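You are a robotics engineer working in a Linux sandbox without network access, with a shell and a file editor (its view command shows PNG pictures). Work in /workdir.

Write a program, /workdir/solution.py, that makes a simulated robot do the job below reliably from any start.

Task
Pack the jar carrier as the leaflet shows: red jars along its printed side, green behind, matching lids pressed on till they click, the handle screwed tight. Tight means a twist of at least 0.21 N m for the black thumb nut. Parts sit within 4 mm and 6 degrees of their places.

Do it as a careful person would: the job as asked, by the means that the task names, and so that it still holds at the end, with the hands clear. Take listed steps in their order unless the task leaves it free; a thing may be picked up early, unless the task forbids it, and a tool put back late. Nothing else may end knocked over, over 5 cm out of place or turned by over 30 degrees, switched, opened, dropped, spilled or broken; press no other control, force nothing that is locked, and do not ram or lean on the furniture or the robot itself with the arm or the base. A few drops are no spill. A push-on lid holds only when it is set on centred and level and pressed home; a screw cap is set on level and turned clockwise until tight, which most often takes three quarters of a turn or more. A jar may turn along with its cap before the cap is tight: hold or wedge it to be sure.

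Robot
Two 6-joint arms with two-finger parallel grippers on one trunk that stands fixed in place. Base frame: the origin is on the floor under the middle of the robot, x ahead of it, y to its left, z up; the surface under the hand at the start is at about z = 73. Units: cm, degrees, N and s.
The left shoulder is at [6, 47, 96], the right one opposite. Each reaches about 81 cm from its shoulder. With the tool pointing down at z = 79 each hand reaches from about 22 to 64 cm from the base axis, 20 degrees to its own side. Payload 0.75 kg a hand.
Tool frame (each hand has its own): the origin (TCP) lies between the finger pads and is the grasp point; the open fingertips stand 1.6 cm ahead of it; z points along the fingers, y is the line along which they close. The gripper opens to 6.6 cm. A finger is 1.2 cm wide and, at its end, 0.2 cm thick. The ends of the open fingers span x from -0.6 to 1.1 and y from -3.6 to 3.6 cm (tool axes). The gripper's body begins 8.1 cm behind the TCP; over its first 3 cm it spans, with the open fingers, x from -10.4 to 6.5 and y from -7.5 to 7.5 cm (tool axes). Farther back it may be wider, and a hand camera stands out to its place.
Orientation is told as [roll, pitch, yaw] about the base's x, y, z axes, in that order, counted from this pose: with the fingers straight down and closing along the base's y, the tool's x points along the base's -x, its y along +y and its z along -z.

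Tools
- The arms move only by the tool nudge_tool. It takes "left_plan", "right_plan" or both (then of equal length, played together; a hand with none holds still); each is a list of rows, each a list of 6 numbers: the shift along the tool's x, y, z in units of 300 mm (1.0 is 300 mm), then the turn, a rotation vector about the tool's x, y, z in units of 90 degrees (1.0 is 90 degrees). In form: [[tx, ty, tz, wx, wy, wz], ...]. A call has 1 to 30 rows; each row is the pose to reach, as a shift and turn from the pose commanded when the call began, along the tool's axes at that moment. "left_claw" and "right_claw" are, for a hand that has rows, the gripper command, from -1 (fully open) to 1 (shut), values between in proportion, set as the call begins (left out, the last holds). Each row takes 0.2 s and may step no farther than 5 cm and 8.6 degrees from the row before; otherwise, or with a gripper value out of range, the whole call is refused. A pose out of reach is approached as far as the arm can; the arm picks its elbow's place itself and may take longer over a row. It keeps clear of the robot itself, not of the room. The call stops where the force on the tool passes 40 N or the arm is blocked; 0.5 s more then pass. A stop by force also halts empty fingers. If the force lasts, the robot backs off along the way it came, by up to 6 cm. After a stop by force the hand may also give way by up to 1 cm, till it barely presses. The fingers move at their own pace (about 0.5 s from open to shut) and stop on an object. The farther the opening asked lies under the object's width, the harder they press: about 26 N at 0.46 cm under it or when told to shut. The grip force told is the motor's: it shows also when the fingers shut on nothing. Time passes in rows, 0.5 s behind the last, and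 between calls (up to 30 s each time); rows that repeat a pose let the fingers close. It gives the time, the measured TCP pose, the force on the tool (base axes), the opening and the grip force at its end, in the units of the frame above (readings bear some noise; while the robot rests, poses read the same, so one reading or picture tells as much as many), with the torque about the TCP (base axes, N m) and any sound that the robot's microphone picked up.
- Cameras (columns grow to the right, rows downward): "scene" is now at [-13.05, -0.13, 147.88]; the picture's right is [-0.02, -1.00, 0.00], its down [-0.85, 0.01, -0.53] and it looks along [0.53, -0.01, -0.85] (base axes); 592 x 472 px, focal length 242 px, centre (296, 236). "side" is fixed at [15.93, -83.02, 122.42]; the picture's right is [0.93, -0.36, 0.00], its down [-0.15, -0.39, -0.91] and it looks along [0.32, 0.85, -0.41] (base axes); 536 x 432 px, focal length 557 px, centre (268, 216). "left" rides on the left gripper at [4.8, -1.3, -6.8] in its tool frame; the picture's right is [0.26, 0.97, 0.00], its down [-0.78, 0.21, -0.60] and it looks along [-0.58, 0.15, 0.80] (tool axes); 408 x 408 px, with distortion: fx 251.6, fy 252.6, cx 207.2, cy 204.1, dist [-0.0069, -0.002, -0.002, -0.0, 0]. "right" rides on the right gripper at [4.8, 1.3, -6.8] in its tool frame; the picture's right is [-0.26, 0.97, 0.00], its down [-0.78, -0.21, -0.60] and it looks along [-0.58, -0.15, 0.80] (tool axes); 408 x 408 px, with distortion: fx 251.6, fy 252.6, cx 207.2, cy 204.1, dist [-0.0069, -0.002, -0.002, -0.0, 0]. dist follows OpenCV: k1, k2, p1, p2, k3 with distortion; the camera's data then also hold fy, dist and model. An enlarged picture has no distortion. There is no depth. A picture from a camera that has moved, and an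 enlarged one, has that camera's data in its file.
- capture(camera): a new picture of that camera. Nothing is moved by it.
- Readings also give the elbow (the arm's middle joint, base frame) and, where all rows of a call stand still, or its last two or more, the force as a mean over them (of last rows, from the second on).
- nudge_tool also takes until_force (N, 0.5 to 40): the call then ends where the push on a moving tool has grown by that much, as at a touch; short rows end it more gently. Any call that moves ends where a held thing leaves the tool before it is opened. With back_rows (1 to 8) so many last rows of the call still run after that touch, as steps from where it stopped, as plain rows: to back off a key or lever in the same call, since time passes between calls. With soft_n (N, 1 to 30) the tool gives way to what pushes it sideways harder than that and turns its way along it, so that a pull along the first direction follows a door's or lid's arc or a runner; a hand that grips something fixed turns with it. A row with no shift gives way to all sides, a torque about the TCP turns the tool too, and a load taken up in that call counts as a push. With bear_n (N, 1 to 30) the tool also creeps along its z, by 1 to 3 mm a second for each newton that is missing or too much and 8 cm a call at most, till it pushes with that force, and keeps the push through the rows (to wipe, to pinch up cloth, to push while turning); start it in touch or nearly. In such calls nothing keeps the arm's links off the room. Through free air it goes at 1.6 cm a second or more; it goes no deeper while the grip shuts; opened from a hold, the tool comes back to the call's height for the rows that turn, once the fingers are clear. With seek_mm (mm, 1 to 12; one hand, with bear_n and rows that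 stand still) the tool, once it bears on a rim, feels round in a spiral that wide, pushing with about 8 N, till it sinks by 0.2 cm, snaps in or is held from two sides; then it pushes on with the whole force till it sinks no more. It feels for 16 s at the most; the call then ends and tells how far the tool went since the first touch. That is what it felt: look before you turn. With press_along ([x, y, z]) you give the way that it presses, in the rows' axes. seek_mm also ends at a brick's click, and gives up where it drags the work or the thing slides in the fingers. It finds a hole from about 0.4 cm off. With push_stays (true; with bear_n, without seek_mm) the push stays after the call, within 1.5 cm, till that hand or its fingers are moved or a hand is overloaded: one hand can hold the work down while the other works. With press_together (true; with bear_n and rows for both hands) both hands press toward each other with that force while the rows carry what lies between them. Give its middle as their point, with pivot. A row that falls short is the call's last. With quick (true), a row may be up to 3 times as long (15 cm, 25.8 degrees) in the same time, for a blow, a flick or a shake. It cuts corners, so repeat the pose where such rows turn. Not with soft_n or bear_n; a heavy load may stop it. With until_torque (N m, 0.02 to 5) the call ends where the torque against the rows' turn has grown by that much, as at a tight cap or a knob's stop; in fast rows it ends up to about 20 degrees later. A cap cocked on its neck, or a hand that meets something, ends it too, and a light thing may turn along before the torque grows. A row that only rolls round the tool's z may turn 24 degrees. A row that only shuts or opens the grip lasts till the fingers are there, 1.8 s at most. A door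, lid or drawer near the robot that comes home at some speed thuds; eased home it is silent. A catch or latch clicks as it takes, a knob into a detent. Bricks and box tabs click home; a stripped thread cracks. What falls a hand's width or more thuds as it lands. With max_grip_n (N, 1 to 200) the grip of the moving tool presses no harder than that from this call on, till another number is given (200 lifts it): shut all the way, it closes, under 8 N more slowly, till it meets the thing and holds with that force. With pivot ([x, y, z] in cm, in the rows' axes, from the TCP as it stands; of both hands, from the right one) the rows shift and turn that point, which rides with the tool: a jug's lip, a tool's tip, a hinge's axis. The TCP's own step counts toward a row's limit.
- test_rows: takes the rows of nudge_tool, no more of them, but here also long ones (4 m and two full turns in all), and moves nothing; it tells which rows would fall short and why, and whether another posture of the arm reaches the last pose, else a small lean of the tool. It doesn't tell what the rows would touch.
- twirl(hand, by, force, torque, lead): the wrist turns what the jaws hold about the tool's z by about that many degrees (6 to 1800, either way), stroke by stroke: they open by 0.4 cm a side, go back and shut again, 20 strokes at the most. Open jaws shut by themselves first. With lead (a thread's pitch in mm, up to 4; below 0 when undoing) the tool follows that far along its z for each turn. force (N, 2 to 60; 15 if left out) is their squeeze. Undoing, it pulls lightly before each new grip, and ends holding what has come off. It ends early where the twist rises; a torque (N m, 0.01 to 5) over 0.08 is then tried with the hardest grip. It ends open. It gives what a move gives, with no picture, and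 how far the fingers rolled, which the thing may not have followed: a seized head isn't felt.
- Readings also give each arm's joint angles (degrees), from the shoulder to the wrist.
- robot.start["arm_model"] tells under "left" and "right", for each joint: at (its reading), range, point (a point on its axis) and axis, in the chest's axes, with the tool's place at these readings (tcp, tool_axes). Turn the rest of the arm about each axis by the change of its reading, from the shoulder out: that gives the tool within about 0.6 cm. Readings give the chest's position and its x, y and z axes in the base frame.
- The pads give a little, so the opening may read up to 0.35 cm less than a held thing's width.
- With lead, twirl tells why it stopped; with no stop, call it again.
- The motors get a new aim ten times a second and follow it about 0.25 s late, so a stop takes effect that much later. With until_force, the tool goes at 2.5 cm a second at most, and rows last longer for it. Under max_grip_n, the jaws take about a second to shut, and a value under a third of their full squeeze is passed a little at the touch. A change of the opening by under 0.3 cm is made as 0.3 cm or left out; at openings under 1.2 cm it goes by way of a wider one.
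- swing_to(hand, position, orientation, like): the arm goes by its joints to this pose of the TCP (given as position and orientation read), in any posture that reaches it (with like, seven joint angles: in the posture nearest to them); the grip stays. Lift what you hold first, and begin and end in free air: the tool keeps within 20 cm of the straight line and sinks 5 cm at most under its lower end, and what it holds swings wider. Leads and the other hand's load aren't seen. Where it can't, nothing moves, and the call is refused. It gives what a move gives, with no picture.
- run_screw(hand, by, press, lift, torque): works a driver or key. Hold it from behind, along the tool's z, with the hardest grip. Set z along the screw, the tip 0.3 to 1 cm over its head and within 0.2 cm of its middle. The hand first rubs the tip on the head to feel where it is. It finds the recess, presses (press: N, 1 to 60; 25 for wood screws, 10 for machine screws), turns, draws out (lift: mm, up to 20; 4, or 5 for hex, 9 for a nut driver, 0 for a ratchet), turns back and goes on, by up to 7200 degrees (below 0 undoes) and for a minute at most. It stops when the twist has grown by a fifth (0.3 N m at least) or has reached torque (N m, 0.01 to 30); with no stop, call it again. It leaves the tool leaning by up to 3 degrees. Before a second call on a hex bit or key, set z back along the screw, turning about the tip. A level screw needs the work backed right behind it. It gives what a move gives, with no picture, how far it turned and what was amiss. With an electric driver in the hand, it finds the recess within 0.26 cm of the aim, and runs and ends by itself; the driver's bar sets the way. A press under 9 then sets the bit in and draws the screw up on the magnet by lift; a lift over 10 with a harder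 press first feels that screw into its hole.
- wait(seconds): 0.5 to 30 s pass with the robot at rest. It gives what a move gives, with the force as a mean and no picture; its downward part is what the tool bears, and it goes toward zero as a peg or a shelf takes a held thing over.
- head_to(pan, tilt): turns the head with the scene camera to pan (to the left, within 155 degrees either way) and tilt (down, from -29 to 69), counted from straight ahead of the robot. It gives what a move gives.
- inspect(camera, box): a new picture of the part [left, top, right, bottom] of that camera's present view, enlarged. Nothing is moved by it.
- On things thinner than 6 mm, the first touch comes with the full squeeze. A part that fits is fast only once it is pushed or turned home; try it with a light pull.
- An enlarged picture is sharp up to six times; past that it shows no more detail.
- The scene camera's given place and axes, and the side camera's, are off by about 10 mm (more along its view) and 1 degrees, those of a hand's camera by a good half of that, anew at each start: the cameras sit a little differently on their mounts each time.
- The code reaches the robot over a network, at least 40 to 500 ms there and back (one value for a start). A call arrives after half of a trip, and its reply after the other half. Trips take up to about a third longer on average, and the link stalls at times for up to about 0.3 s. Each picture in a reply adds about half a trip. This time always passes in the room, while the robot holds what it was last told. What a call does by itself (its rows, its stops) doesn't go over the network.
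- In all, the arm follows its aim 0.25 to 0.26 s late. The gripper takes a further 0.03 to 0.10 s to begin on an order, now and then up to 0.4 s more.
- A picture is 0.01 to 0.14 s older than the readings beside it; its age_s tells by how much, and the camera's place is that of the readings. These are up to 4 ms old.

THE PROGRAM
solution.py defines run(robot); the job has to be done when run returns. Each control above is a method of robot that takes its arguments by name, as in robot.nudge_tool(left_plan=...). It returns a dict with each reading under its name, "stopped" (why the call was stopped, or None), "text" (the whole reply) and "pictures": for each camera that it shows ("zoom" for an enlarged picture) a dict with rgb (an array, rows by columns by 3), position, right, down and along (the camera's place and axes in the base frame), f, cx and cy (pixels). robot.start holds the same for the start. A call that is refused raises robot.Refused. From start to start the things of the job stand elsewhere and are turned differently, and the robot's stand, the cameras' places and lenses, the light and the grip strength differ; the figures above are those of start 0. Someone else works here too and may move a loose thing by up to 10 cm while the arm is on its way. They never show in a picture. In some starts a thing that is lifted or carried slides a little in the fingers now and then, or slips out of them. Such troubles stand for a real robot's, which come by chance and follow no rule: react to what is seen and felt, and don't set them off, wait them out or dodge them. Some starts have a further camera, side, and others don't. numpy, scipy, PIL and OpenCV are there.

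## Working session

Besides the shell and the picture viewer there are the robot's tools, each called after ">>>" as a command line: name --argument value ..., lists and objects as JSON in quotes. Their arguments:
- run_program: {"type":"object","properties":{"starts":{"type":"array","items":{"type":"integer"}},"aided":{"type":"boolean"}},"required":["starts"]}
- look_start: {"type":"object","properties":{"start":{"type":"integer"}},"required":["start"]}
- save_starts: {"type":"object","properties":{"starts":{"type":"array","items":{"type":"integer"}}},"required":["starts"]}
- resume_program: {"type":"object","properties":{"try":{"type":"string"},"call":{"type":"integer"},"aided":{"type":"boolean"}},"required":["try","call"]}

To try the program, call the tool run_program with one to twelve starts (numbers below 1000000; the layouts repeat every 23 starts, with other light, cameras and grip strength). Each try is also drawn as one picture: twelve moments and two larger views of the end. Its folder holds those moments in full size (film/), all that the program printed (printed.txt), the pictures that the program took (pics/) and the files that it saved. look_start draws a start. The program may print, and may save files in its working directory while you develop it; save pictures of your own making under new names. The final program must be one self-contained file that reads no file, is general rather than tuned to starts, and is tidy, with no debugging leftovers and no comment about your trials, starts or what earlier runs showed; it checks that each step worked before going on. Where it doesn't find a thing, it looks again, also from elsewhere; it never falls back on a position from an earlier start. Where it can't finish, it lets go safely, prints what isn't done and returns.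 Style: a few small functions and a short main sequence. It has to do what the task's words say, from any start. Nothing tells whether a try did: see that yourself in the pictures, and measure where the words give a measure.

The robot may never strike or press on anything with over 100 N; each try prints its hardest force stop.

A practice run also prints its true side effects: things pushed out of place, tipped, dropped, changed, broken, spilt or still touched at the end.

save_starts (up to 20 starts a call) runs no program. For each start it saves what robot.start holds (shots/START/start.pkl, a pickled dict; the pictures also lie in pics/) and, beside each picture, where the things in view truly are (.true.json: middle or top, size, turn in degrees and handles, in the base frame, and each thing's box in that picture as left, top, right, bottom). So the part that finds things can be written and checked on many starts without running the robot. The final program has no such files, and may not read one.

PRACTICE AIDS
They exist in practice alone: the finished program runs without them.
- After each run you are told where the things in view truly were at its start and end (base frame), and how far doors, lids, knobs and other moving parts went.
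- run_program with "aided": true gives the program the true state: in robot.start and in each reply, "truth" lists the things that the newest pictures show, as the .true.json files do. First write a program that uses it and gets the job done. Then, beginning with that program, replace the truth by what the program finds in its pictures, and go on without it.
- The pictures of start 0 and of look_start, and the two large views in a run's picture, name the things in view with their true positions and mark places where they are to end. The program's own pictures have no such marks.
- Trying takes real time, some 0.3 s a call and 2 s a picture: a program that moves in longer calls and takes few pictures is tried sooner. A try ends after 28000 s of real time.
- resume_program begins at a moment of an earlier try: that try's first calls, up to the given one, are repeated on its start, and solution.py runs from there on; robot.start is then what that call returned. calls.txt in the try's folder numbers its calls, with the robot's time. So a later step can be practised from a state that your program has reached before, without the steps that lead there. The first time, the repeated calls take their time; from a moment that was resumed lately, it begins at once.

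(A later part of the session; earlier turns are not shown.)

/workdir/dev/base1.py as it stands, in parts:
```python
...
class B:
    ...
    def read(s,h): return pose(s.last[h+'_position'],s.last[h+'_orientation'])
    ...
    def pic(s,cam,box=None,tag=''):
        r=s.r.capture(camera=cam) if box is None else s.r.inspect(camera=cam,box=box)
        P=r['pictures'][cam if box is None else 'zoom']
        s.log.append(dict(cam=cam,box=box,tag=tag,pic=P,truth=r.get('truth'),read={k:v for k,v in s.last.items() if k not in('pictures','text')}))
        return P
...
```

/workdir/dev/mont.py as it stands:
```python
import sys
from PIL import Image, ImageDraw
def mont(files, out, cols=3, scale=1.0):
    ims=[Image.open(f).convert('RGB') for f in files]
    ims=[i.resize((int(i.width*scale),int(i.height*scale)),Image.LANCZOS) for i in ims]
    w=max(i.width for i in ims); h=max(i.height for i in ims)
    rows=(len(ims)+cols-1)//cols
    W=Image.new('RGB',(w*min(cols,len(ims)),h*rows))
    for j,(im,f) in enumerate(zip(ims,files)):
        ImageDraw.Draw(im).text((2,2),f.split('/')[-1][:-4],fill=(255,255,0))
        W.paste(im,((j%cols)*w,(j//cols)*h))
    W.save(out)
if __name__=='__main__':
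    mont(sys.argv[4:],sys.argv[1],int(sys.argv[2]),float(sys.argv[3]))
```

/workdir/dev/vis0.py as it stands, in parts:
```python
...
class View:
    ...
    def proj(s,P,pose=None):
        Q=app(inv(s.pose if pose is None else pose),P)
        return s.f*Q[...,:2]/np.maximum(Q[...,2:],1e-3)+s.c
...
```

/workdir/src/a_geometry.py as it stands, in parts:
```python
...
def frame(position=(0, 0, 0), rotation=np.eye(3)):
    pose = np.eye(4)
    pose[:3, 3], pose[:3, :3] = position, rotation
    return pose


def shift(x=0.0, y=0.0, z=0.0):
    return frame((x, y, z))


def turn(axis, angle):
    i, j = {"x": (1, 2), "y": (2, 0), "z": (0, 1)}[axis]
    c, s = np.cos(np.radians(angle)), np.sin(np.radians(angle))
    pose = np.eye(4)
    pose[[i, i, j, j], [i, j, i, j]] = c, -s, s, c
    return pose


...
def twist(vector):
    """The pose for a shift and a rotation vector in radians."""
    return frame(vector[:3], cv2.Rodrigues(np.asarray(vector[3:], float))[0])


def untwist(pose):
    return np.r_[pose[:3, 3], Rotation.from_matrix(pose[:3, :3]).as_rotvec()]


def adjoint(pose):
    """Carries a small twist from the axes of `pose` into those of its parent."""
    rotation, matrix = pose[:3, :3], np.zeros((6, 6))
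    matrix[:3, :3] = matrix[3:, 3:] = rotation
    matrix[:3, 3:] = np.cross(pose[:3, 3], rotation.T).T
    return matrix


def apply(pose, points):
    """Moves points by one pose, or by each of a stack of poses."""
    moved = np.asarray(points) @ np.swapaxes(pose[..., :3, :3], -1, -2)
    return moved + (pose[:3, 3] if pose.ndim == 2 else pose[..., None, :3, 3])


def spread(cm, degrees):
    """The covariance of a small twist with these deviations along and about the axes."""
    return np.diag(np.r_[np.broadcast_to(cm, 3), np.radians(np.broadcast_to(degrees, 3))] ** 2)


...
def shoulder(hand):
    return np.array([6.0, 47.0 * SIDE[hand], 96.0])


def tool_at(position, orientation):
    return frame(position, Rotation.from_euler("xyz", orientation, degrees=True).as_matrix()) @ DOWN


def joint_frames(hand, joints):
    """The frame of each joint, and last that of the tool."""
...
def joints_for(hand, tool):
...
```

View /tmp/a.png

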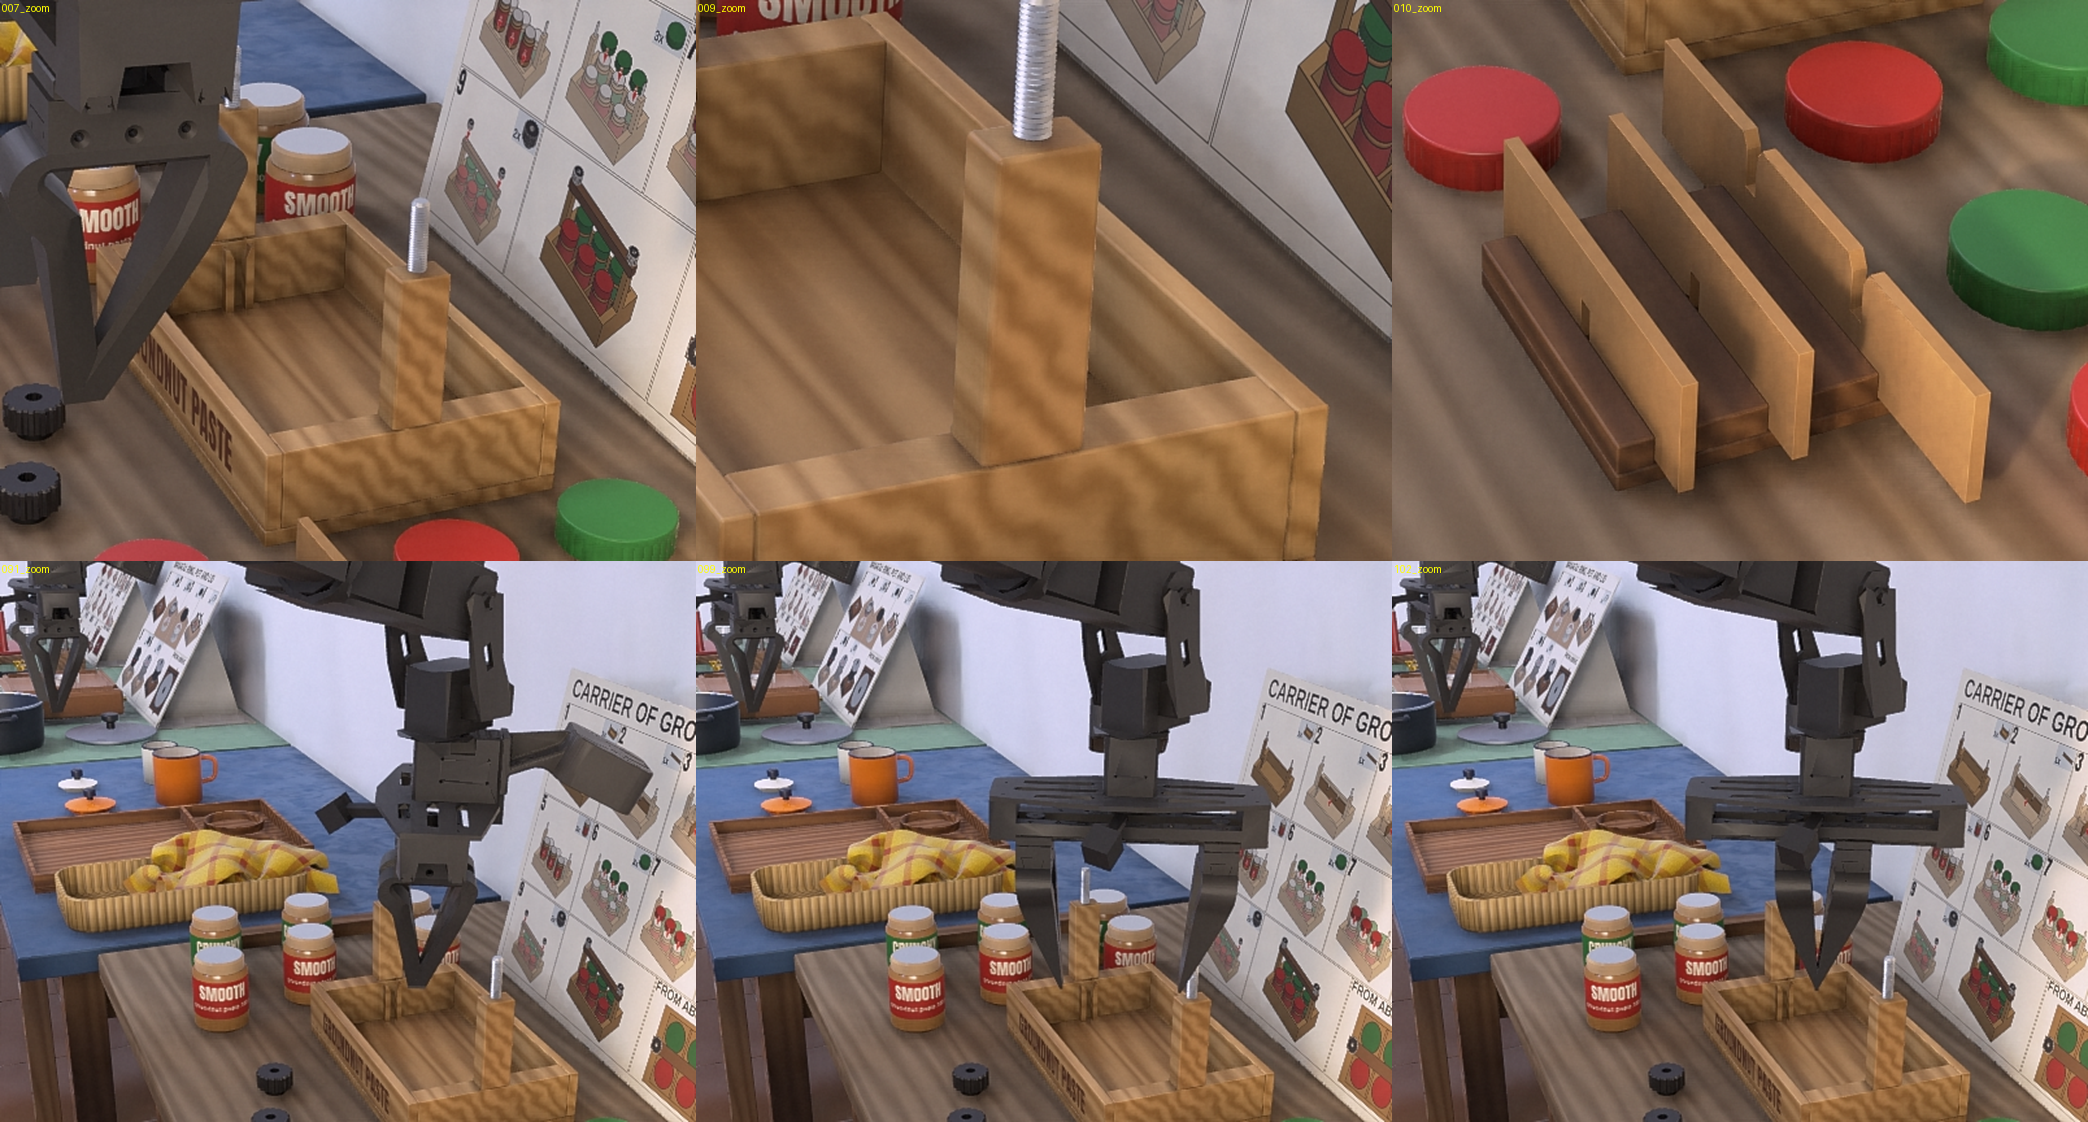

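```bash
cd /workdir; cat > src/b_shapes.py <<'E'

# ---------------------------------------------------------------- shapes

def ring(radius, z, count, x=0.0, y=0.0):
    """Points round a level circle, each with its tangent."""
    angle = np.arange(count) * 2 * np.pi / count
    c, s = np.cos(angle), np.sin(angle)
    return np.c_[x + radius * c, y + radius * s, z + 0 * c, -s, c, 0 * c]


def line(start, end, step=0.5):
    """Points along a straight edge, each with its tangent."""
    start, along = np.array(start, float), np.subtract(end, start)
    count = max(2, int(norm(along) / step))
    share = (np.arange(count)[:, None] + 0.5) / count
    return np.c_[start + share * along, np.tile(along / norm(along), (count, 1))]


class Solid:
    """A convex solid. A round one keeps its axis and radius as `tube`."""

    def __init__(self, corners, edges=None, tube=None):
        self.corners, self.edges, self.tube = np.array(corners, float), edges, tube
        self.planes = np.unique(ConvexHull(self.corners).equations.round(5), axis=0)

    def holds(self, points):
        return (points @ self.planes[:, :3].T + self.planes[:, 3]).max(1) < 0

    def hides(self, eye, points):
        height = points @ self.planes[:, :3].T + self.planes[:, 3] + 0.02
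        rate = (eye - points) @ self.planes[:, :3].T
        cut = -height / np.where(np.abs(rate) < 1e-9, 1e-9, rate)
        return np.where(rate < -1e-9, cut, 0).max(1).clip(0) < np.where(rate >= -1e-9, cut, 1).min(1).clip(None, 1)


def block(x, y, z):
    corners = np.array(list(itertools.product(x, y, z)), float)
    pairs = [(i, i | bit) for i in range(8) for bit in (1, 2, 4) if not i & bit]
    return Solid(corners, np.vstack([line(corners[i], corners[j]) for i, j in pairs]))


def rod(radius, z, y=0.0, rims=None):
    corners = np.vstack([ring(radius, level, 16, y=y)[:, :3] for level in z])
    edges = [ring(radius, level, int(12 + 12 * radius), y=y) for level in (z if rims is None else rims)]
    return Solid(corners, np.vstack([np.zeros((0, 6))] + edges), (y, radius, *z))


class Shape:
    """Solids, the edges that they show, and spots on top where their paint is tested."""

    def __init__(self, solids, paint, spots, marks=()):
        self.solids, self.paint, self.spots = solids, paint, np.array(spots, float)[:, :3]
        self.corners = np.vstack([solid.corners for solid in solids])
        self.height = self.corners[:, 2].max()
        self.round = all(solid.tube for solid in solids)
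        edges = [s.edges if s.tube else s.edges[self.creased(s.edges)] for s in solids]
        self.edges = np.vstack(edges + list(marks))

    def creased(self, edges):
        """False where two blocks meet flush."""
        probes = np.array(list(itertools.product((-0.03, 0.03), repeat=3)))
        filled = sum(np.any([s.holds(edges[:, :3] + probe) for s in self.solids], 0) for probe in probes)
        return filled % 4 != 0

    def outline(self, eye):
        """The edges, with the flanks of round parts as they lie when seen from `eye`."""
        edges = [self.edges]
        for y, radius, low, high in (solid.tube for solid in self.solids if solid.tube):
            toward = np.arctan2(eye[1] - y, eye[0])
            half = np.arccos(radius / max(np.hypot(eye[0], eye[1] - y), radius))
            for angle in (toward - half, toward + half) if half > 0.2 else ():
                u, v = radius * np.cos(angle), y + radius * np.sin(angle)
                edges.append(line((u, v, low), (u, v, high), 0.35))
        return np.vstack(edges)


FLOOR, WALL_TOP, POST_TOP, STUD_TOP, STUD_Y = 0.6, 4.5, 11.8, 14.95, 10.55
CELL_X, CELL_Y, DIVIDER_HEIGHT, JAR_TOP = 3.3, 6.6, 3.6, 6.55


def carrier_shape():
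    solids = [block((-7.15, 7.15), (-11.45, 11.45), (0, FLOOR))]
    for s in (-1, 1):
        solids += [block((6.35 * s, 7.15 * s), (-11.45, 11.45), (FLOOR, WALL_TOP)),
                   block((-6.35, 6.35), (9.65 * s, 11.45 * s), (FLOOR, WALL_TOP)),
                   block((-1.1, 1.1), (9.65 * s, 11.45 * s), (WALL_TOP, POST_TOP)),
                   rod(0.4, (POST_TOP, STUD_TOP), y=STUD_Y * s, rims=())]
    return Shape(solids, "wood", [(x, y, 2) for x in (-6, 0, 6) for y in (-10.5, -5, 0, 5, 10.5)])


def divider_shape(half, notches, notch_z):
    marks = [line((x, y + side, notch_z[0]), (x, y + side, notch_z[1]), 0.3)
             for x in (-0.25, 0.25) for y in notches for side in (-0.3, 0.3)]
    spots = [(0, y, z) for y in np.linspace(1 - half, half - 1, 6) for z in (2.2, 3.2)]
    return Shape([block((-0.25, 0.25), (-half, half), (0, DIVIDER_HEIGHT))], "wood", spots, marks)


RACK_SLOTS = (-3.5, 0.0, 3.5)
SHAPES = {
    "carrier": carrier_shape(),
    "long divider": divider_shape(9.55, (-CELL_X, CELL_X), (1.8, 3.0)),
    "short divider": divider_shape(6.25, (0,), (0.6, 1.8)),
    "rack": Shape([block((-4.75, 4.75), (-5, 5), (0, 1.4))], "wood",
                  [(x, y, 1.4) for x in (-4, -1.7, 1.7, 4) for y in (-4, 0, 4)]),
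    "handle": Shape([block((-1.1, 1.1), (-12, 12), (0, 1.6))], "wood", line((0, -12, 1.3), (0, 12, 1.3), 2),
                    [ring(0.45, 1.6, 14, y=y) for y in (-STUD_Y, STUD_Y)]),
    "jar": Shape([rod(2.5, (0.2, 5.0), rims=(0.2, 1.5, 4.6)), rod(2.22, (5.0, JAR_TOP), rims=(JAR_TOP,))],
                 "pale", ring(1.4, JAR_TOP, 8)),
    "lid": Shape([rod(2.6, (0, 1.4))], "bright", ring(1.8, 1.4, 8)),
    "nut": Shape([rod(1.47, (0.6, 1.8)), rod(1.0, (0, 0.6), rims=(0,))], "black", ring(0.9, 1.8, 8),
                 [ring(0.33, 1.8, 10)]),
}
LABEL = ring(2.5, 4.3, 24)[:, :3]

TIP, PAD_X = 1.6, 0.15
FINGER = np.array([(0.634, 0, TIP), (0.634, 0.217, TIP), (-0.333, 0.217, TIP), (-0.333, 0, TIP),
                   (2.45, 0.544, -4), (1.768, 2.638, -4), (-1.768, 2.638, -4), (-2.319, 0.544, -4)])


def finger_corners(width, side):
    return (FINGER + (0, width / 2, 0)) * (1, side, 1)


def box_corners(x, y, z):
    return np.array(list(itertools.product(x, y, z)), float)


def gripper_hulls(hand, width):
    """The corners of the gripper's convex parts in the tool's frame, the two fingers first."""
    camera_y = -1.3 * SIDE[hand]
    return [finger_corners(width, -1), finger_corners(width, 1),
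            box_corners((-2.6, 2.8), (-width / 2 - 2.7, -width / 2 - 0.5), (-8.1, -4)),
            box_corners((-2.6, 2.8), (width / 2 + 0.5, width / 2 + 2.7), (-8.1, -4)),
            box_corners((-2.3, 2.3), (-7.6, 7.6), (-11.5, -8.1)),
            box_corners((-3.8, 3.8), (-4, 4), (-11.5, -8.1)),
            box_corners((3.8, 6.6), (camera_y - 1.1, camera_y + 1.1), (-9.4, -6.6)),
            box_corners((-10.5, -2.5), (-2.4, 2.4), (-14, -8.5)),
            box_corners((-3.3, 3.3), (-3.3, 3.3), (-23, -11.5))]


LINK_HULL = box_corners((-4, 33), (-3.7, 3.7), (-3.7, 5))

E
cat > dev/lib.py <<'E'
import sys,pickle,glob,time,os
for f in sorted(glob.glob('/workdir/src/[a-y]_*.py')): exec(compile(open(f).read(),f,'exec'))
np.set_printoptions(suppress=True,linewidth=200,precision=3)
E
cat > /tmp/t.py <<'E'
exec(open('dev/lib.py').read()); sys.path.insert(0,'dev')
import vis0
V=pickle.load(open('/tmp/V1.pkl','rb')); side=[v for v in V if v.e['cam']=='side'][0].pose
L=pickle.load(open('runs/004_start0/log.pkl','rb')); ims=[]
for e in L['log']:
    if e['tag']=='grip' and e['cam']=='side':
        v=vis0.View(e['pic']); v.pose=side; r=e['read']; M=tool_at(r['right_position'],r['right_orientation']); im=v.rgb.copy()
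        F=joint_frames('right',joints_for('right',M))
        for c in [apply(M,c) for c in gripper_hulls('right',r['right_gripper_width'])]+[apply(F[k],LINK_HULL) for k in(1,2)]:
            cv2.polylines(im,[cv2.convexHull(v.proj(c).astype(np.int32))],True,(0,255,255))
        ims.append(im)
cv2.imwrite('/tmp/a.png',np.hstack(ims)[...,::-1])
for k,s in SHAPES.items(): print(k,len(s.edges),s.round,[len(x.planes) for x in s.solids])
E
python3 /tmp/t.py
```

```text
carrier 746 False [6, 6, 6, 6, 18, 6, 6, 6, 18]
long divider 220 False [6]
short divider 152 False [6]
rack 164 False [6]
handle 248 False [6]
jar 164 True [18, 18]
lid 86 True [18]
nut 92 True [18, 18]
```

View /tmp/a.png

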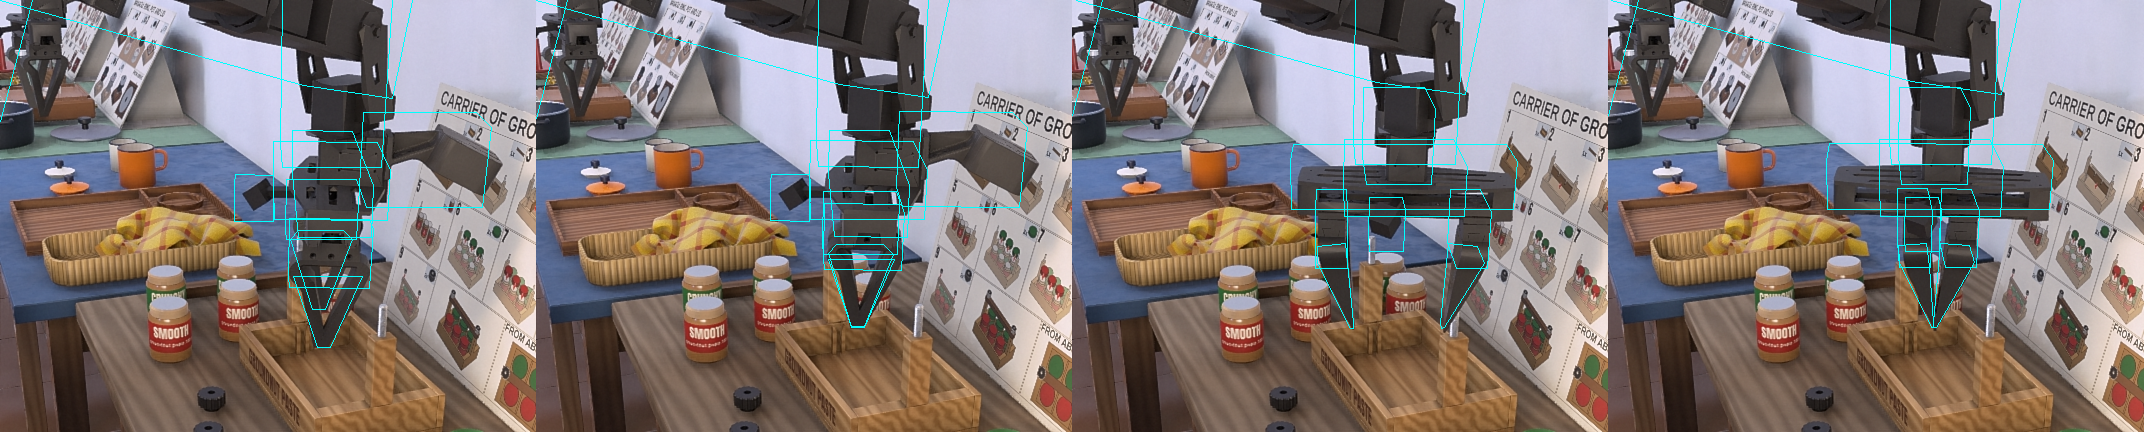

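```bash
cd /workdir; cat > src/c_vision.py <<'E'

# ---------------------------------------------------------------- what is believed about poses

class Belief:
    """One Gaussian over the small pose errors of all cameras, joints and things."""

    def __init__(self):
        self.mean, self.cov = np.zeros(0), np.zeros((0, 0))

    def new_slot(self):
        self.mean, self.cov = np.pad(self.mean, (0, 6)), np.pad(self.cov, (0, 6))
        return slice(len(self.mean) - 6, len(self.mean))


class Node:
    """A frame that lies at `base` in its parent's frame, give or take an error that is estimated."""

    def __init__(self, belief, parent, base, doubt):
        self.belief, self.slot = belief, belief.new_slot()
        self.attach(parent, base, doubt)

    def attach(self, parent, base, doubt):
        self.parent, self.base = parent, base
        self.fade(0.0, doubt)

    def put(self, pose, doubt, parent=None):
        self.attach(parent, pose if parent is None else inv(parent.pose) @ pose, doubt)

    def fade(self, keep, doubt):
        """Keeps only that share of what is known of the error, and adds fresh doubt."""
        self.belief.mean[self.slot] *= keep
        self.belief.cov[self.slot] *= keep
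        self.belief.cov[:, self.slot] *= keep
        self.belief.cov[self.slot, self.slot] += doubt

    @property
    def local(self):
        return self.base @ twist(self.belief.mean[self.slot])

    @property
    def pose(self):
        return self.local if self.parent is None else self.parent.pose @ self.local

    def chain(self):
        return [self] if self.parent is None else self.parent.chain() + [self]

    def jacobian(self):
        matrix, pose = np.zeros((6, len(self.belief.mean))), np.eye(4)
        for node in self.chain():
            pose = pose @ node.local
            matrix[:, node.slot] = adjoint(pose)
        return matrix

    def relative_jacobian(self, other):
        """How the errors move this node against the other one, in this node's axes."""
        return adjoint(inv(self.pose)) @ (self.jacobian() - other.jacobian())


class Thing(Node):
    """A part of the job. `place` is its pose in the carrier once it is packed."""

    def __init__(self, belief, kind):
        super().__init__(belief, None, np.eye(4), np.zeros((6, 6)))
        self.kind, self.shape = kind, SHAPES[kind]
        self.redness, self.lost, self.packed = 0.0, False, False

    @property
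    def colour(self):
        return "" if self.kind not in ("jar", "lid") else "red" if self.redness > 0 else "green"

    def __repr__(self):
        return f"{self.colour} {self.kind}".strip()


def on_table(cm, degrees):
    return spread((cm, cm, 0.01), (0.02, 0.02, degrees))


# ---------------------------------------------------------------- pictures

def ramp(value, low, high):
    return np.clip((value - low) / (high - low), 0, 1)


def camera_pose(picture):
    axes = np.array([picture["right"], picture["down"], picture["along"]]).T
    return frame(picture["position"], Rotation.from_matrix(axes).as_matrix())


class View:
    """An undistorted picture. `free` is false where the robot or the picture's border is in the way."""

    def __init__(self, picture, camera):
        self.camera, self.f, self.rgb = camera, picture["f"], picture["rgb"]
        self.centre = np.array([picture["cx"], picture["cy"]]) - 0.5
        if "dist" in picture:
            lens, ideal = (np.array([[self.f, 0, self.centre[0]], [0, fy, self.centre[1]], [0, 0, 1]])
                           for fy in (picture["fy"], self.f))
            maps = cv2.initUndistortRectifyMap(lens, np.array(picture["dist"]), None, ideal,
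                                               self.rgb.shape[1::-1], cv2.CV_32FC1)
            self.rgb = cv2.remap(self.rgb, *maps, cv2.INTER_CUBIC, borderMode=cv2.BORDER_REPLICATE)
        self.image = np.log(cv2.GaussianBlur(self.rgb.astype(np.float32), (0, 0), 0.6) + 25)
        self.free = np.pad(np.ones(np.subtract(self.rgb.shape[:2], 8), bool), 4)
        self.ridges, self.paints = None, None

    def pixels(self, seen):
        """Projects points that are given in the camera's frame."""
        return self.f * seen[..., :2] / np.maximum(seen[..., 2:], 0.01) + self.centre

    def project(self, points):
        return self.pixels(apply(inv(self.camera.pose), points))

    def at(self, layer, pixels):
        index = np.rint(pixels).astype(int)
        return layer[index[..., 1].clip(0, layer.shape[0] - 1), index[..., 0].clip(0, layer.shape[1] - 1)]

    def cover(self, hulls, margin):
        """A mask of the convex hulls of these sets of corners, widened by so many cm."""
        mask = np.zeros(self.free.shape, np.uint8)
        for seen in (apply(inv(self.camera.pose), corners) for corners in hulls):
            if seen[:, 2].min() > 1:
                outline = cv2.convexHull(self.pixels(seen).astype(np.int32))
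                cv2.fillConvexPoly(mask, outline, 1)
                cv2.polylines(mask, [outline], True, 1, int(2 * margin * self.f / seen[:, 2].max()) + 2)
        return mask > 0

    def trace(self, relative, edges):
        """Edge points in the camera's frame, and the edges' normals in the picture."""
        seen = apply(relative, edges[:, :3])
        along = edges[:, 3:] @ np.swapaxes(relative[..., :3, :3], -1, -2)
        tangent = along[..., :2] * seen[..., 2:] - seen[..., :2] * along[..., 2:]
        return seen, tangent[..., ::-1] * (-1, 1) / (norm(tangent, axis=-1, keepdims=True) + 1e-9)

    def nearest_edges(self, pixels, normals, window):
        """How far along each normal the picture shows an edge, and how clearly (0 to 1)."""
        across, along = np.arange(-window - 1.5, window + 1.51, 0.5), np.linspace(-2.5, 2.5, 5)
        strip = (pixels[:, None, None] + normals[:, None, None] * across[:, None, None]
                 + (normals[:, ::-1] * (1, -1))[:, None, None] * along[:, None]).astype(np.float32)
        profile = cv2.remap(self.image, strip.reshape(len(pixels), -1, 2), None, cv2.INTER_LINEAR,
                            borderMode=cv2.BORDER_REPLICATE).reshape(len(pixels), len(across), 5, 3).mean(2)
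        slope = norm(profile[:, 2:] - profile[:, :-2], axis=2)
        before, here, after, across = slope[:, :-2], slope[:, 1:-1], slope[:, 2:], across[2:-2]
        peak = (here >= before) & (here > after) & (here > 0.025)
        merit = peak * np.minimum(here, 0.25) * np.exp(-0.85 * (across / window) ** 2)
        best = np.arange(len(pixels)), merit.argmax(1)
        fraction = (before - after)[best] / np.minimum((before - 2 * here + after)[best], -1e-6)
        return across[best[1]] + 0.25 * fraction.clip(-1, 1), peak[best] * np.minimum(here[best] / 0.08, 1)

    def edge_scores(self, relatives, edges, count=120):
        """How well the edges meet the picture's, for each of many poses in the camera's frame."""
        if self.ridges is None:
            dx, dy = (cv2.Sobel(self.image, cv2.CV_32F, *order) / 8 for order in ((1, 0), (0, 1)))
            total = np.sqrt((dx ** 2 + dy ** 2).sum(2)) + 1e-4
            slopes = (norm(dx * np.cos(a) + dy * np.sin(a), axis=2) for a in np.arange(12) * np.pi / 12)
            layers = ((np.tanh(slope / 0.1) * (slope / total) ** 8).astype(np.float32) for slope in slopes)
            self.ridges = np.dstack([(cv2.GaussianBlur(layer, (0, 0), 2) - cv2.GaussianBlur(layer, (0, 0), 6))
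                                     * self.free for layer in layers])
        edges, scores = edges[np.linspace(0, len(edges) - 1, min(count, len(edges))).astype(int)], []
        for chunk in np.array_split(relatives, len(relatives) // 1500 + 1):
            seen, normals = self.trace(chunk, edges)
            index = np.rint(self.pixels(seen)).astype(int).clip(0, np.subtract(self.free.shape[::-1], 1))
            slant = np.rint(np.arctan2(normals[..., 1], normals[..., 0]) * 12 / np.pi).astype(int) % 12
            scores.append(self.ridges[index[..., 1], index[..., 0], slant].mean(1))
        return np.concatenate(scores)

    def learn_paints(self, bare):
        """Grades every pixel by its colour, against that of the table at the pixels `bare`."""
        light = np.log(cv2.GaussianBlur(self.rgb.astype(np.float32), (0, 0), 0.8) + 6)
        light -= np.median(self.at(light, bare), axis=0)
        red, green, blue = np.moveaxis(light, 2, 0)
        paints = {"red": ramp(red - green, 0.3, 0.5),
                  "green": ramp(green - red, 0.35, 0.55) * ramp(green - blue, -0.25, -0.1)}
        paints["bright"] = paints["red"] + paints["green"]
        grey = ramp(blue - red, 0.08, 0.22) * (1 - paints["green"])
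        paints["pale"], paints["black"] = grey * ramp(green, -0.15, 0.15), grey * ramp(-green, -0.1, 0.15)
        paints["wood"] = ramp(red - blue, 0.0, 0.14) * (1 - paints["red"])
        paints["table"] = ramp(-np.abs(red - green), -0.17, -0.11) * ramp(-np.abs(green - blue), -0.2, -0.14)
        self.paints = paints


class Sight:
    """Edges of one body that a view should show, and how well it does."""

    def __init__(self, view, node, edges, share=1.0):
        self.view, self.node, self.edges, self.share, self.support = view, node, edges, share, 0.0

    def measure(self, pose, window):
        """The normal equations for a small twist of the body, in its own axes."""
        relative = inv(self.view.camera.pose) @ pose
        seen, normals = self.view.trace(relative, self.edges)
        offsets, clearness = self.view.nearest_edges(self.view.pixels(seen), normals, window)
        self.support = np.mean(np.minimum(2 * clearness, 1) * (np.abs(offsets) < 1.0))
        scale = self.view.f / seen[:, 2:]
        pull = np.c_[normals, -(normals * seen[:, :2]).sum(1) / seen[:, 2]] * scale @ relative[:3, :3]
        rows = np.c_[pull, np.cross(self.edges[:, :3], pull)]
        weighted = rows * (0.8 * clearness / (1 + (offsets / (0.3 * window)) ** 2))[:, None]
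        return weighted.T @ rows, weighted.T @ offsets

    def refine(self, pose, doubt, windows=(5, 4, 3, 2, 2)):
        """Fits this body alone, with the camera as it is believed to be."""
        error = np.zeros(6)
        for window in windows:
            matrix, vector = self.measure(pose @ twist(error), window)
            error = np.linalg.solve(np.eye(6) + doubt @ matrix, doubt @ (vector + matrix @ error))
        self.measure(pose @ twist(error), 2)
        return pose @ twist(error)


MODEL_DOUBT = spread(0.015, 0.1)


def fit_sights(belief, sights, prior, windows):
    """Moves the belief's mean to fit all sights at once. Gives the covariance that results."""
    size = len(prior)
    for window in windows:
        total, pull = np.zeros((size, size)), np.zeros(size)
        for sight in sights:
            matrix, vector = sight.measure(sight.node.pose, window)
            moves = sight.node.relative_jacobian(sight.view.camera)
            soften = moves.T @ inv(np.eye(6) + matrix @ MODEL_DOUBT)
            total += soften @ matrix @ moves
            pull += soften @ vector
        cov = np.linalg.solve(np.eye(size) + belief.cov @ total, belief.cov)
        belief.mean = prior + cov @ (pull + total @ (belief.mean - prior))
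    return (cov + cov.T) / 2


def steer(node, other, change):
    """Changes the belief's mean as little as may be, so that `node` makes this twist against `other`."""
    moves = node.relative_jacobian(other)
    gain = node.belief.cov @ moves.T
    node.belief.mean = node.belief.mean + gain @ np.linalg.solve(moves @ gain + spread(0.02, 0.02), change)


def steps(reach, step):
    count = int(reach / step + 0.5)
    return np.arange(-count, count + 1) * step


def twists(*axes):
    """The poses for all combinations of values along and about the six axes (cm, degrees)."""
    grid = np.stack(np.meshgrid(*axes, indexing="ij"), -1).reshape(-1, 6)
    poses = np.tile(np.eye(4), (len(grid), 1, 1))
    poses[:, :3, 3], poses[:, :3, :3] = grid[:, :3], Rotation.from_rotvec(grid[:, 3:], degrees=True).as_matrix()
    return poses

E
cat > src/d_world.py <<'E'

# ---------------------------------------------------------------- the things on the table

COUNTS = {"carrier": 1, "jar": 6, "lid": 6, "rack": 1, "long divider": 1, "short divider": 2, "handle": 1, "nut": 2}
GOOD_SUPPORT = {"carrier": 0.35, "rack": 0.2, "jar": 0.35, "lid": 0.4, "nut": 0.4}
BARE_GUESS = np.array([(x, y, TABLE) for x in range(36, 68) for y in range(-34, 35)], float)


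class Hand:
    """What is believed about one arm: its joints, its tool and its camera."""

    def __init__(self, belief, name, start):
        self.name, self.joints, parent = name, [], None
        for degrees in (0.8, 0.8, 0.8, 1.5, 1.5, 2.5):
            parent = Node(belief, parent, np.eye(4), np.zeros((6, 6)))
            about = [degrees if axis == JOINT_AXES[len(self.joints)] else 0.05 for axis in "xyz"]
            parent.fade(0.0, spread(0.04, about))
            self.joints.append(parent)
        self.tool = Node(belief, parent, shift(WRIST) @ turn("y", 90), SLACK)
        self.read = tool_at(start[name + "_position"], start[name + "_orientation"])
        mount = inv(self.read) @ camera_pose(start["pictures"][name])
        self.camera = Node(belief, self.tool, mount, spread((0.45, 0.45, 0.7), 0.5))
        self.take(start)

    def take(self, reply):
        """Follows the readings in a reply."""
        read = tool_at(reply[self.name + "_position"], reply[self.name + "_orientation"])
        moved = untwist(inv(self.read) @ read)
        keep = np.exp(-norm(moved[:3]) / 25 - norm(moved[3:]) / 1.5 - 0.01 * moved.any())
        self.tool.fade(keep, (1 - keep ** 2) * SLACK)
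        self.read, self.width = read, reply[self.name + "_gripper_width"]
        self.angles = joints_for(self.name, read)
        for node, axis, angle, link in zip(self.joints, JOINT_AXES, self.angles, (0,) + LINKS):
            node.base = (frame(shoulder(self.name)) if node.parent is None else shift(link)) @ turn(axis, angle)

    def hulls(self, camera):
        """The parts of this arm that may stand in a camera's way."""
        hulls = [apply(self.tool.pose, corners) for corners in gripper_hulls(self.name, self.width)]
        return hulls[:4] if camera is self.camera else hulls + [apply(j.pose, LINK_HULL) for j in self.joints[1:3]]

    def calibrate_mount(self, view):
        """Finds where the camera sits on the gripper from the outline of the empty fingers."""
        edges = []
        for corners in (finger_corners(self.width, side) for side in (-1, 1)):
            edges += [line(corners[i], corners[i] + 0.7 * (corners[i + 4] - corners[i]), 0.15) for i in (1, 3)]
            edges.append(line(corners[0], corners[3], 0.15)[1:-1])
        edges = np.vstack(edges)
        shifts = twists(steps(1.6, 0.08), steps(1.6, 0.08), steps(2.4, 0.24), 0, 0, 0)
        best = shifts[view.edge_scores(inv(self.camera.local @ shifts), edges, 70).argmax()]
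        belief, prior = self.camera.belief, self.camera.belief.mean.copy()
        belief.mean[self.camera.slot] += untwist(best)
        sight = Sight(view, self.tool, edges[view.at(view.free, view.project(apply(self.tool.pose, edges[:, :3])))])
        cov = fit_sights(belief, [sight], prior, (8, 6, 4, 3, 2, 2, 1.5))
        belief.mean, belief.cov = (belief.mean, cov) if sight.support > 0.7 else (prior, belief.cov)
        return sight.support > 0.7


SLACK = spread(0.06, 0.12)


class World:
    """Finds the things in pictures and keeps track of them."""

    def __init__(self, start):
        self.belief, self.things = Belief(), []
        self.scene = Node(self.belief, None, camera_pose(start["pictures"]["scene"]), spread((0.8, 0.8, 1.3), 0.8))
        self.hands = {name: Hand(self.belief, name, start) for name in SIDE}

    def known(self, kind=None):
        return [thing for thing in self.things if not thing.lost and kind in (None, thing.kind)]

    @property
    def carrier(self):
        return next(thing for thing in self.things if thing.kind == "carrier")

    def mask_robot(self, view):
        for hand in self.hands.values():
            view.free &= ~view.cover(hand.hulls(view.camera), 0.15 if view.camera is hand.camera else 0.5)

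    def paint(self, view, name, points):
        if view.paints is None:
            bare = view.project(BARE_GUESS)
            taken = view.cover([apply(t.pose, t.shape.corners) for t in self.known()], 0.3)
            clear = view.at(view.free & ~taken, bare)
            view.learn_paints(bare[clear] if clear.sum() > 10 else np.argwhere(view.free)[::50, ::-1])
        return view.at(view.paints[name], view.project(points))

    def visible(self, view, points, others):
        """Which of these points the camera sees past the (shape, pose) pairs."""
        camera = view.camera.pose
        seen = apply(inv(camera), points)
        shown = view.at(view.free, view.pixels(seen)) & (seen[:, 2] > 2) & (points[:, 2] > TABLE - 0.1)
        for shape, pose in others:
            local, eye = apply(inv(pose), points[shown]), apply(inv(pose), camera[:3, 3])
            rays = (local - eye) / norm(local - eye, axis=1, keepdims=True)
            if shown.any() and norm(np.cross(rays, eye), axis=1).min() < norm(shape.corners, axis=1).max():
                shown[shown] = ~np.any([solid.hides(eye, local) for solid in shape.solids], 0)
        return shown

    def bodies(self, but=None):
        return [(thing.shape, thing.pose) for thing in self.known() if thing is not but]

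    def sight(self, view, node, shape, pose, others):
        """The edges that the view should show of a shape at this pose, or None if they are too few."""
        edges = shape.outline(apply(inv(pose), view.camera.pose[:3, 3]))
        shown = self.visible(view, apply(pose, edges[:, :3]), others + [(shape, pose)])
        return Sight(view, node, edges[shown], shown.mean()) if shown.sum() >= 14 else None

    def sights(self, view):
        bodies = dict(zip(self.known(), self.bodies()))
        sights = (self.sight(view, thing, *body, [b for t, b in bodies.items() if t is not thing])
                  for thing, body in bodies.items())
        return [sight for sight in sights if sight]

    def aim(self, view):
        """Searches the camera's turn, where that is too uncertain for edges to be matched at once."""
        moves = view.camera.relative_jacobian(self.carrier)
        variance = np.diag(moves @ self.belief.cov @ moves.T)
        distance = (view.camera.pose[2, 3] - TABLE) * 1.3
        sway, roll = np.degrees(np.sqrt([variance[3:5].max() + variance[:2].max() / distance ** 2, variance[5]]))
        step = np.degrees(2.5 / view.f)
        sights = [s for s in self.sights(view) if view.camera.parent not in s.node.chain()] if sway > step else []
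        if sights:
            edges = np.vstack([np.c_[apply(s.node.pose, s.edges[:, :3]), s.edges[:, 3:] @ s.node.pose[:3, :3].T]
                               for s in sights])
            pans = steps(min(3 * sway, 20 * step), step)
            turns = twists(0, 0, 0, pans, pans, steps(2.5 * roll, 1.2))
            best = turns[view.edge_scores(inv(view.camera.pose @ turns), edges, 300).argmax()]
            steer(view.camera, self.carrier, untwist(best))
        return bool(sights)

    def update(self, views):
        """Fits the belief to these views. Gives the support for each thing that they should show well."""
        prior = self.belief.mean.copy()
        if any([self.aim(view) for view in views]):
            fit_sights(self.belief, [s for view in views for s in self.sights(view)], prior, (8, 8, 6, 6, 5))
        sights = [s for view in views for s in self.sights(view)]
        fit_sights(self.belief, sights, prior, (5, 4, 3, 2))
        good = [s for s in sights if s.support > 0.75 * GOOD_SUPPORT.get(s.node.kind, 0.35)]
        self.belief.cov = fit_sights(self.belief, good, prior, (2, 2))
        support = {}
        for sight in sights:
            if sight in good:
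                self.note_colour(sight.view, sight.node)
            if sight.share > 0.2:
                support[sight.node] = max(support.get(sight.node, 0), sight.support)
        return support

    def note_colour(self, view, thing):
        if thing.kind in ("jar", "lid"):
            points = apply(thing.pose, LABEL if thing.kind == "jar" else thing.shape.spots)
            points = points[self.visible(view, points, self.bodies())]
            thing.redness += np.sum(self.paint(view, "red", points) - self.paint(view, "green", points))

    def overlaps(self, shape, poses, but):
        """Which of these poses put the shape where a known thing is."""
        spots = apply(poses, shape.spots)[..., :2]
        taken = np.zeros(len(poses), bool)
        for other, pose in self.bodies(but):
            if other is not SHAPES["rack"] or shape.round:
                planes = ConvexHull(apply(pose, other.corners)[:, :2]).equations
                taken |= ((spots @ planes[:, :2].T + planes[:, 2]).max(-1) < 0.1).any(1)
        return taken

    def search(self, view, shape, batches, doubt, thing=None, tries=6):
        """The best fits, as (support, pose), of a shape among batches of poses that are free."""
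        poses = np.vstack([batch[self.paint(view, shape.paint, apply(batch, shape.spots)).mean(1) > 0.6]
                           for batch in batches])
        poses = poses[view.at(view.free, view.project(poses[:, :3, 3]))]
        scores = view.edge_scores(inv(view.camera.pose) @ poses, shape.edges)
        poses = poses[np.argsort(-scores)[:3000]]
        poses, found, others = poses[~self.overlaps(shape, poses, thing)], [], self.bodies(thing)
        while len(poses) and tries:
            sight = self.sight(view, None, shape, poses[0], others)
            if sight and sight.share > 0.12:
                pose = sight.refine(poses[0], doubt)
                found.append((sight.support, pose))
            ends = apply(poses, shape.corners[[0, -1]])
            poses, tries = poses[norm(ends - ends[0], axis=2).max(1) > (2 if shape.round else 1)], tries - 1
        return sorted(found, key=lambda fit: -fit[0])

    def table_batches(self, shape, z=TABLE):
        for yaw in [0] if shape.round else np.arange(-90, 90, 3.5):
            step = 0.35 if shape.round else 0.55
            grid = twists(np.arange(29, 80, step), np.arange(-48, 48, step), z, 0, 0, 0)
            grid[:, :3, :3] = turn("z", yaw)[:3, :3]
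            yield grid

    def discover(self, views, kind):
        """Looks all over the table for the things of a kind that aren't known, and takes them in."""
        shape, missing = SHAPES[kind], COUNTS[kind] - len(self.known(kind))
        doubt = on_table(0.5, 0 if shape.round else 3)
        found = [fit for view in views for fit in
                 self.search(view, shape, self.table_batches(shape), doubt, tries=2 * missing + 6)] if missing else []
        for support, pose in sorted(found, key=lambda fit: -fit[0]):
            if missing and support > GOOD_SUPPORT.get(kind, 0.35) and not self.overlaps(shape, pose[None], None)[0]:
                self.admit(kind, pose, on_table(3, 0 if shape.round else 5))
                missing -= 1

    def admit(self, kind, pose, doubt, parent=None):
        lost = [thing for thing in self.things if thing.lost and thing.kind == kind]
        thing = lost[0] if lost else Thing(self.belief, kind)
        self.things += [] if lost else [thing]
        thing.put(pose, doubt, parent)
        thing.lost, thing.packed, thing.redness = False, False, 0.0
        return thing

E
cat > dev/t_detect.py <<'E'
exec(open('dev/lib.py').read())
def overlay(view,w,scale=1):
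    im=cv2.resize(view.rgb,None,fx=scale,fy=scale,interpolation=cv2.INTER_CUBIC); im[~cv2.resize(view.free.astype(np.uint8),None,fx=scale,fy=scale).astype(bool)]//=2
    for s in w.sights(view):
        for p in view.project(apply(s.node.pose,s.edges[:,:3])): cv2.circle(im,tuple(np.round(((p+.5)*scale-.5)*16).astype(int)),10,(0,255,255),-1,cv2.LINE_AA,4)
    return im
if __name__=='__main__':
  for n in map(int,sys.argv[1:]):
    L=pickle.load(open(glob.glob(f'runs/00[78]_start{n}/log.pkl')[0],'rb')); w=World(L['start']); t0=time.time()
    E=[e for e in L['log'] if e['tag']=='half']; w.scene.base=camera_pose(E[0]['pic'])
    for h in w.hands.values(): h.take(E[0]['read'])
    V=[View(e['pic'],w.scene) for e in E]
    for v in V: w.mask_robot(v)
    print('start',n)
    for kind in ('carrier','jar','lid','handle','nut','long divider','short divider'):
        sh=SHAPES[kind]; z=TABLE+(.6 if 'div' in kind else 0)
        f=sorted([x for v in V for x in w.search(v,sh,w.table_batches(sh,z),on_table(.5,0 if sh.round else 3),tries=COUNTS[kind]+5)],key=lambda x:-x[0]); out=[]; k=0
        for s,p in f:
            if w.overlaps(sh,p[None],None)[0]: continue
            if k<COUNTS[kind]: w.admit(kind,p,on_table(3,0 if sh.round else 5)); out.append(f'{s:.2f}')
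            elif k<COUNTS[kind]+1: out.append(f'|{s:.2f}@{p[0,3]:.0f},{p[1,3]:.0f}')
            k+=1
        print(kind[:5],*out,end='; ')
    T=[t['centre'][:2] for t in L['start']['truth']]; P=np.array([t.pose[:2,3] for t in w.things]); D=np.array([P[norm(P-t,axis=1).argmin()]-t for t in T])
    print('\n   off',np.median(D,0),'worst',norm(D-np.median(D,0),axis=1).max().round(2),round(time.time()-t0,1),'s')
    cv2.imwrite(f'/tmp/det{n}.png',np.hstack([overlay(v,w) for v in V])[...,::-1])
E
python3 dev/t_detect.py 0 13
```

```text
start 0
carri 0.83 |0.41@44,48; jar 0.87 0.87 0.79 0.73 0.72 0.72 |0.48@76,-15; lid 1.00 1.00 1.00 0.97 0.96 0.95 |0.57@75,-1; handl 0.62 |0.49@48,-25; nut 0.98 0.98 |0.60@65,20; long  0.81 |0.71@47,2; short 0.87 0.81 |0.70@37,41; 
   off [-0.095 -0.725] worst 6.82 13.2 s
start 13
carri 0.63; jar 0.90 0.90 0.88 0.88 0.82 0.56 |0.54@62,-9; lid 1.00 1.00 0.99 0.99 0.99 0.96 |0.55@70,-3; handl 0.68 |0.65@60,7; nut 0.89 0.86 |0.64@50,42; long  0.63 |0.58@39,-13; short 0.83 0.82 |0.76@39,-17; 
   off [-1.123 -1.243] worst 7.57 11.1 s
```

```bash
cd /workdir; python3 dev/mont.py /tmp/a.png 1 1.4 /tmp/det0.png /tmp/det13.png
```

```text
(no output)
```

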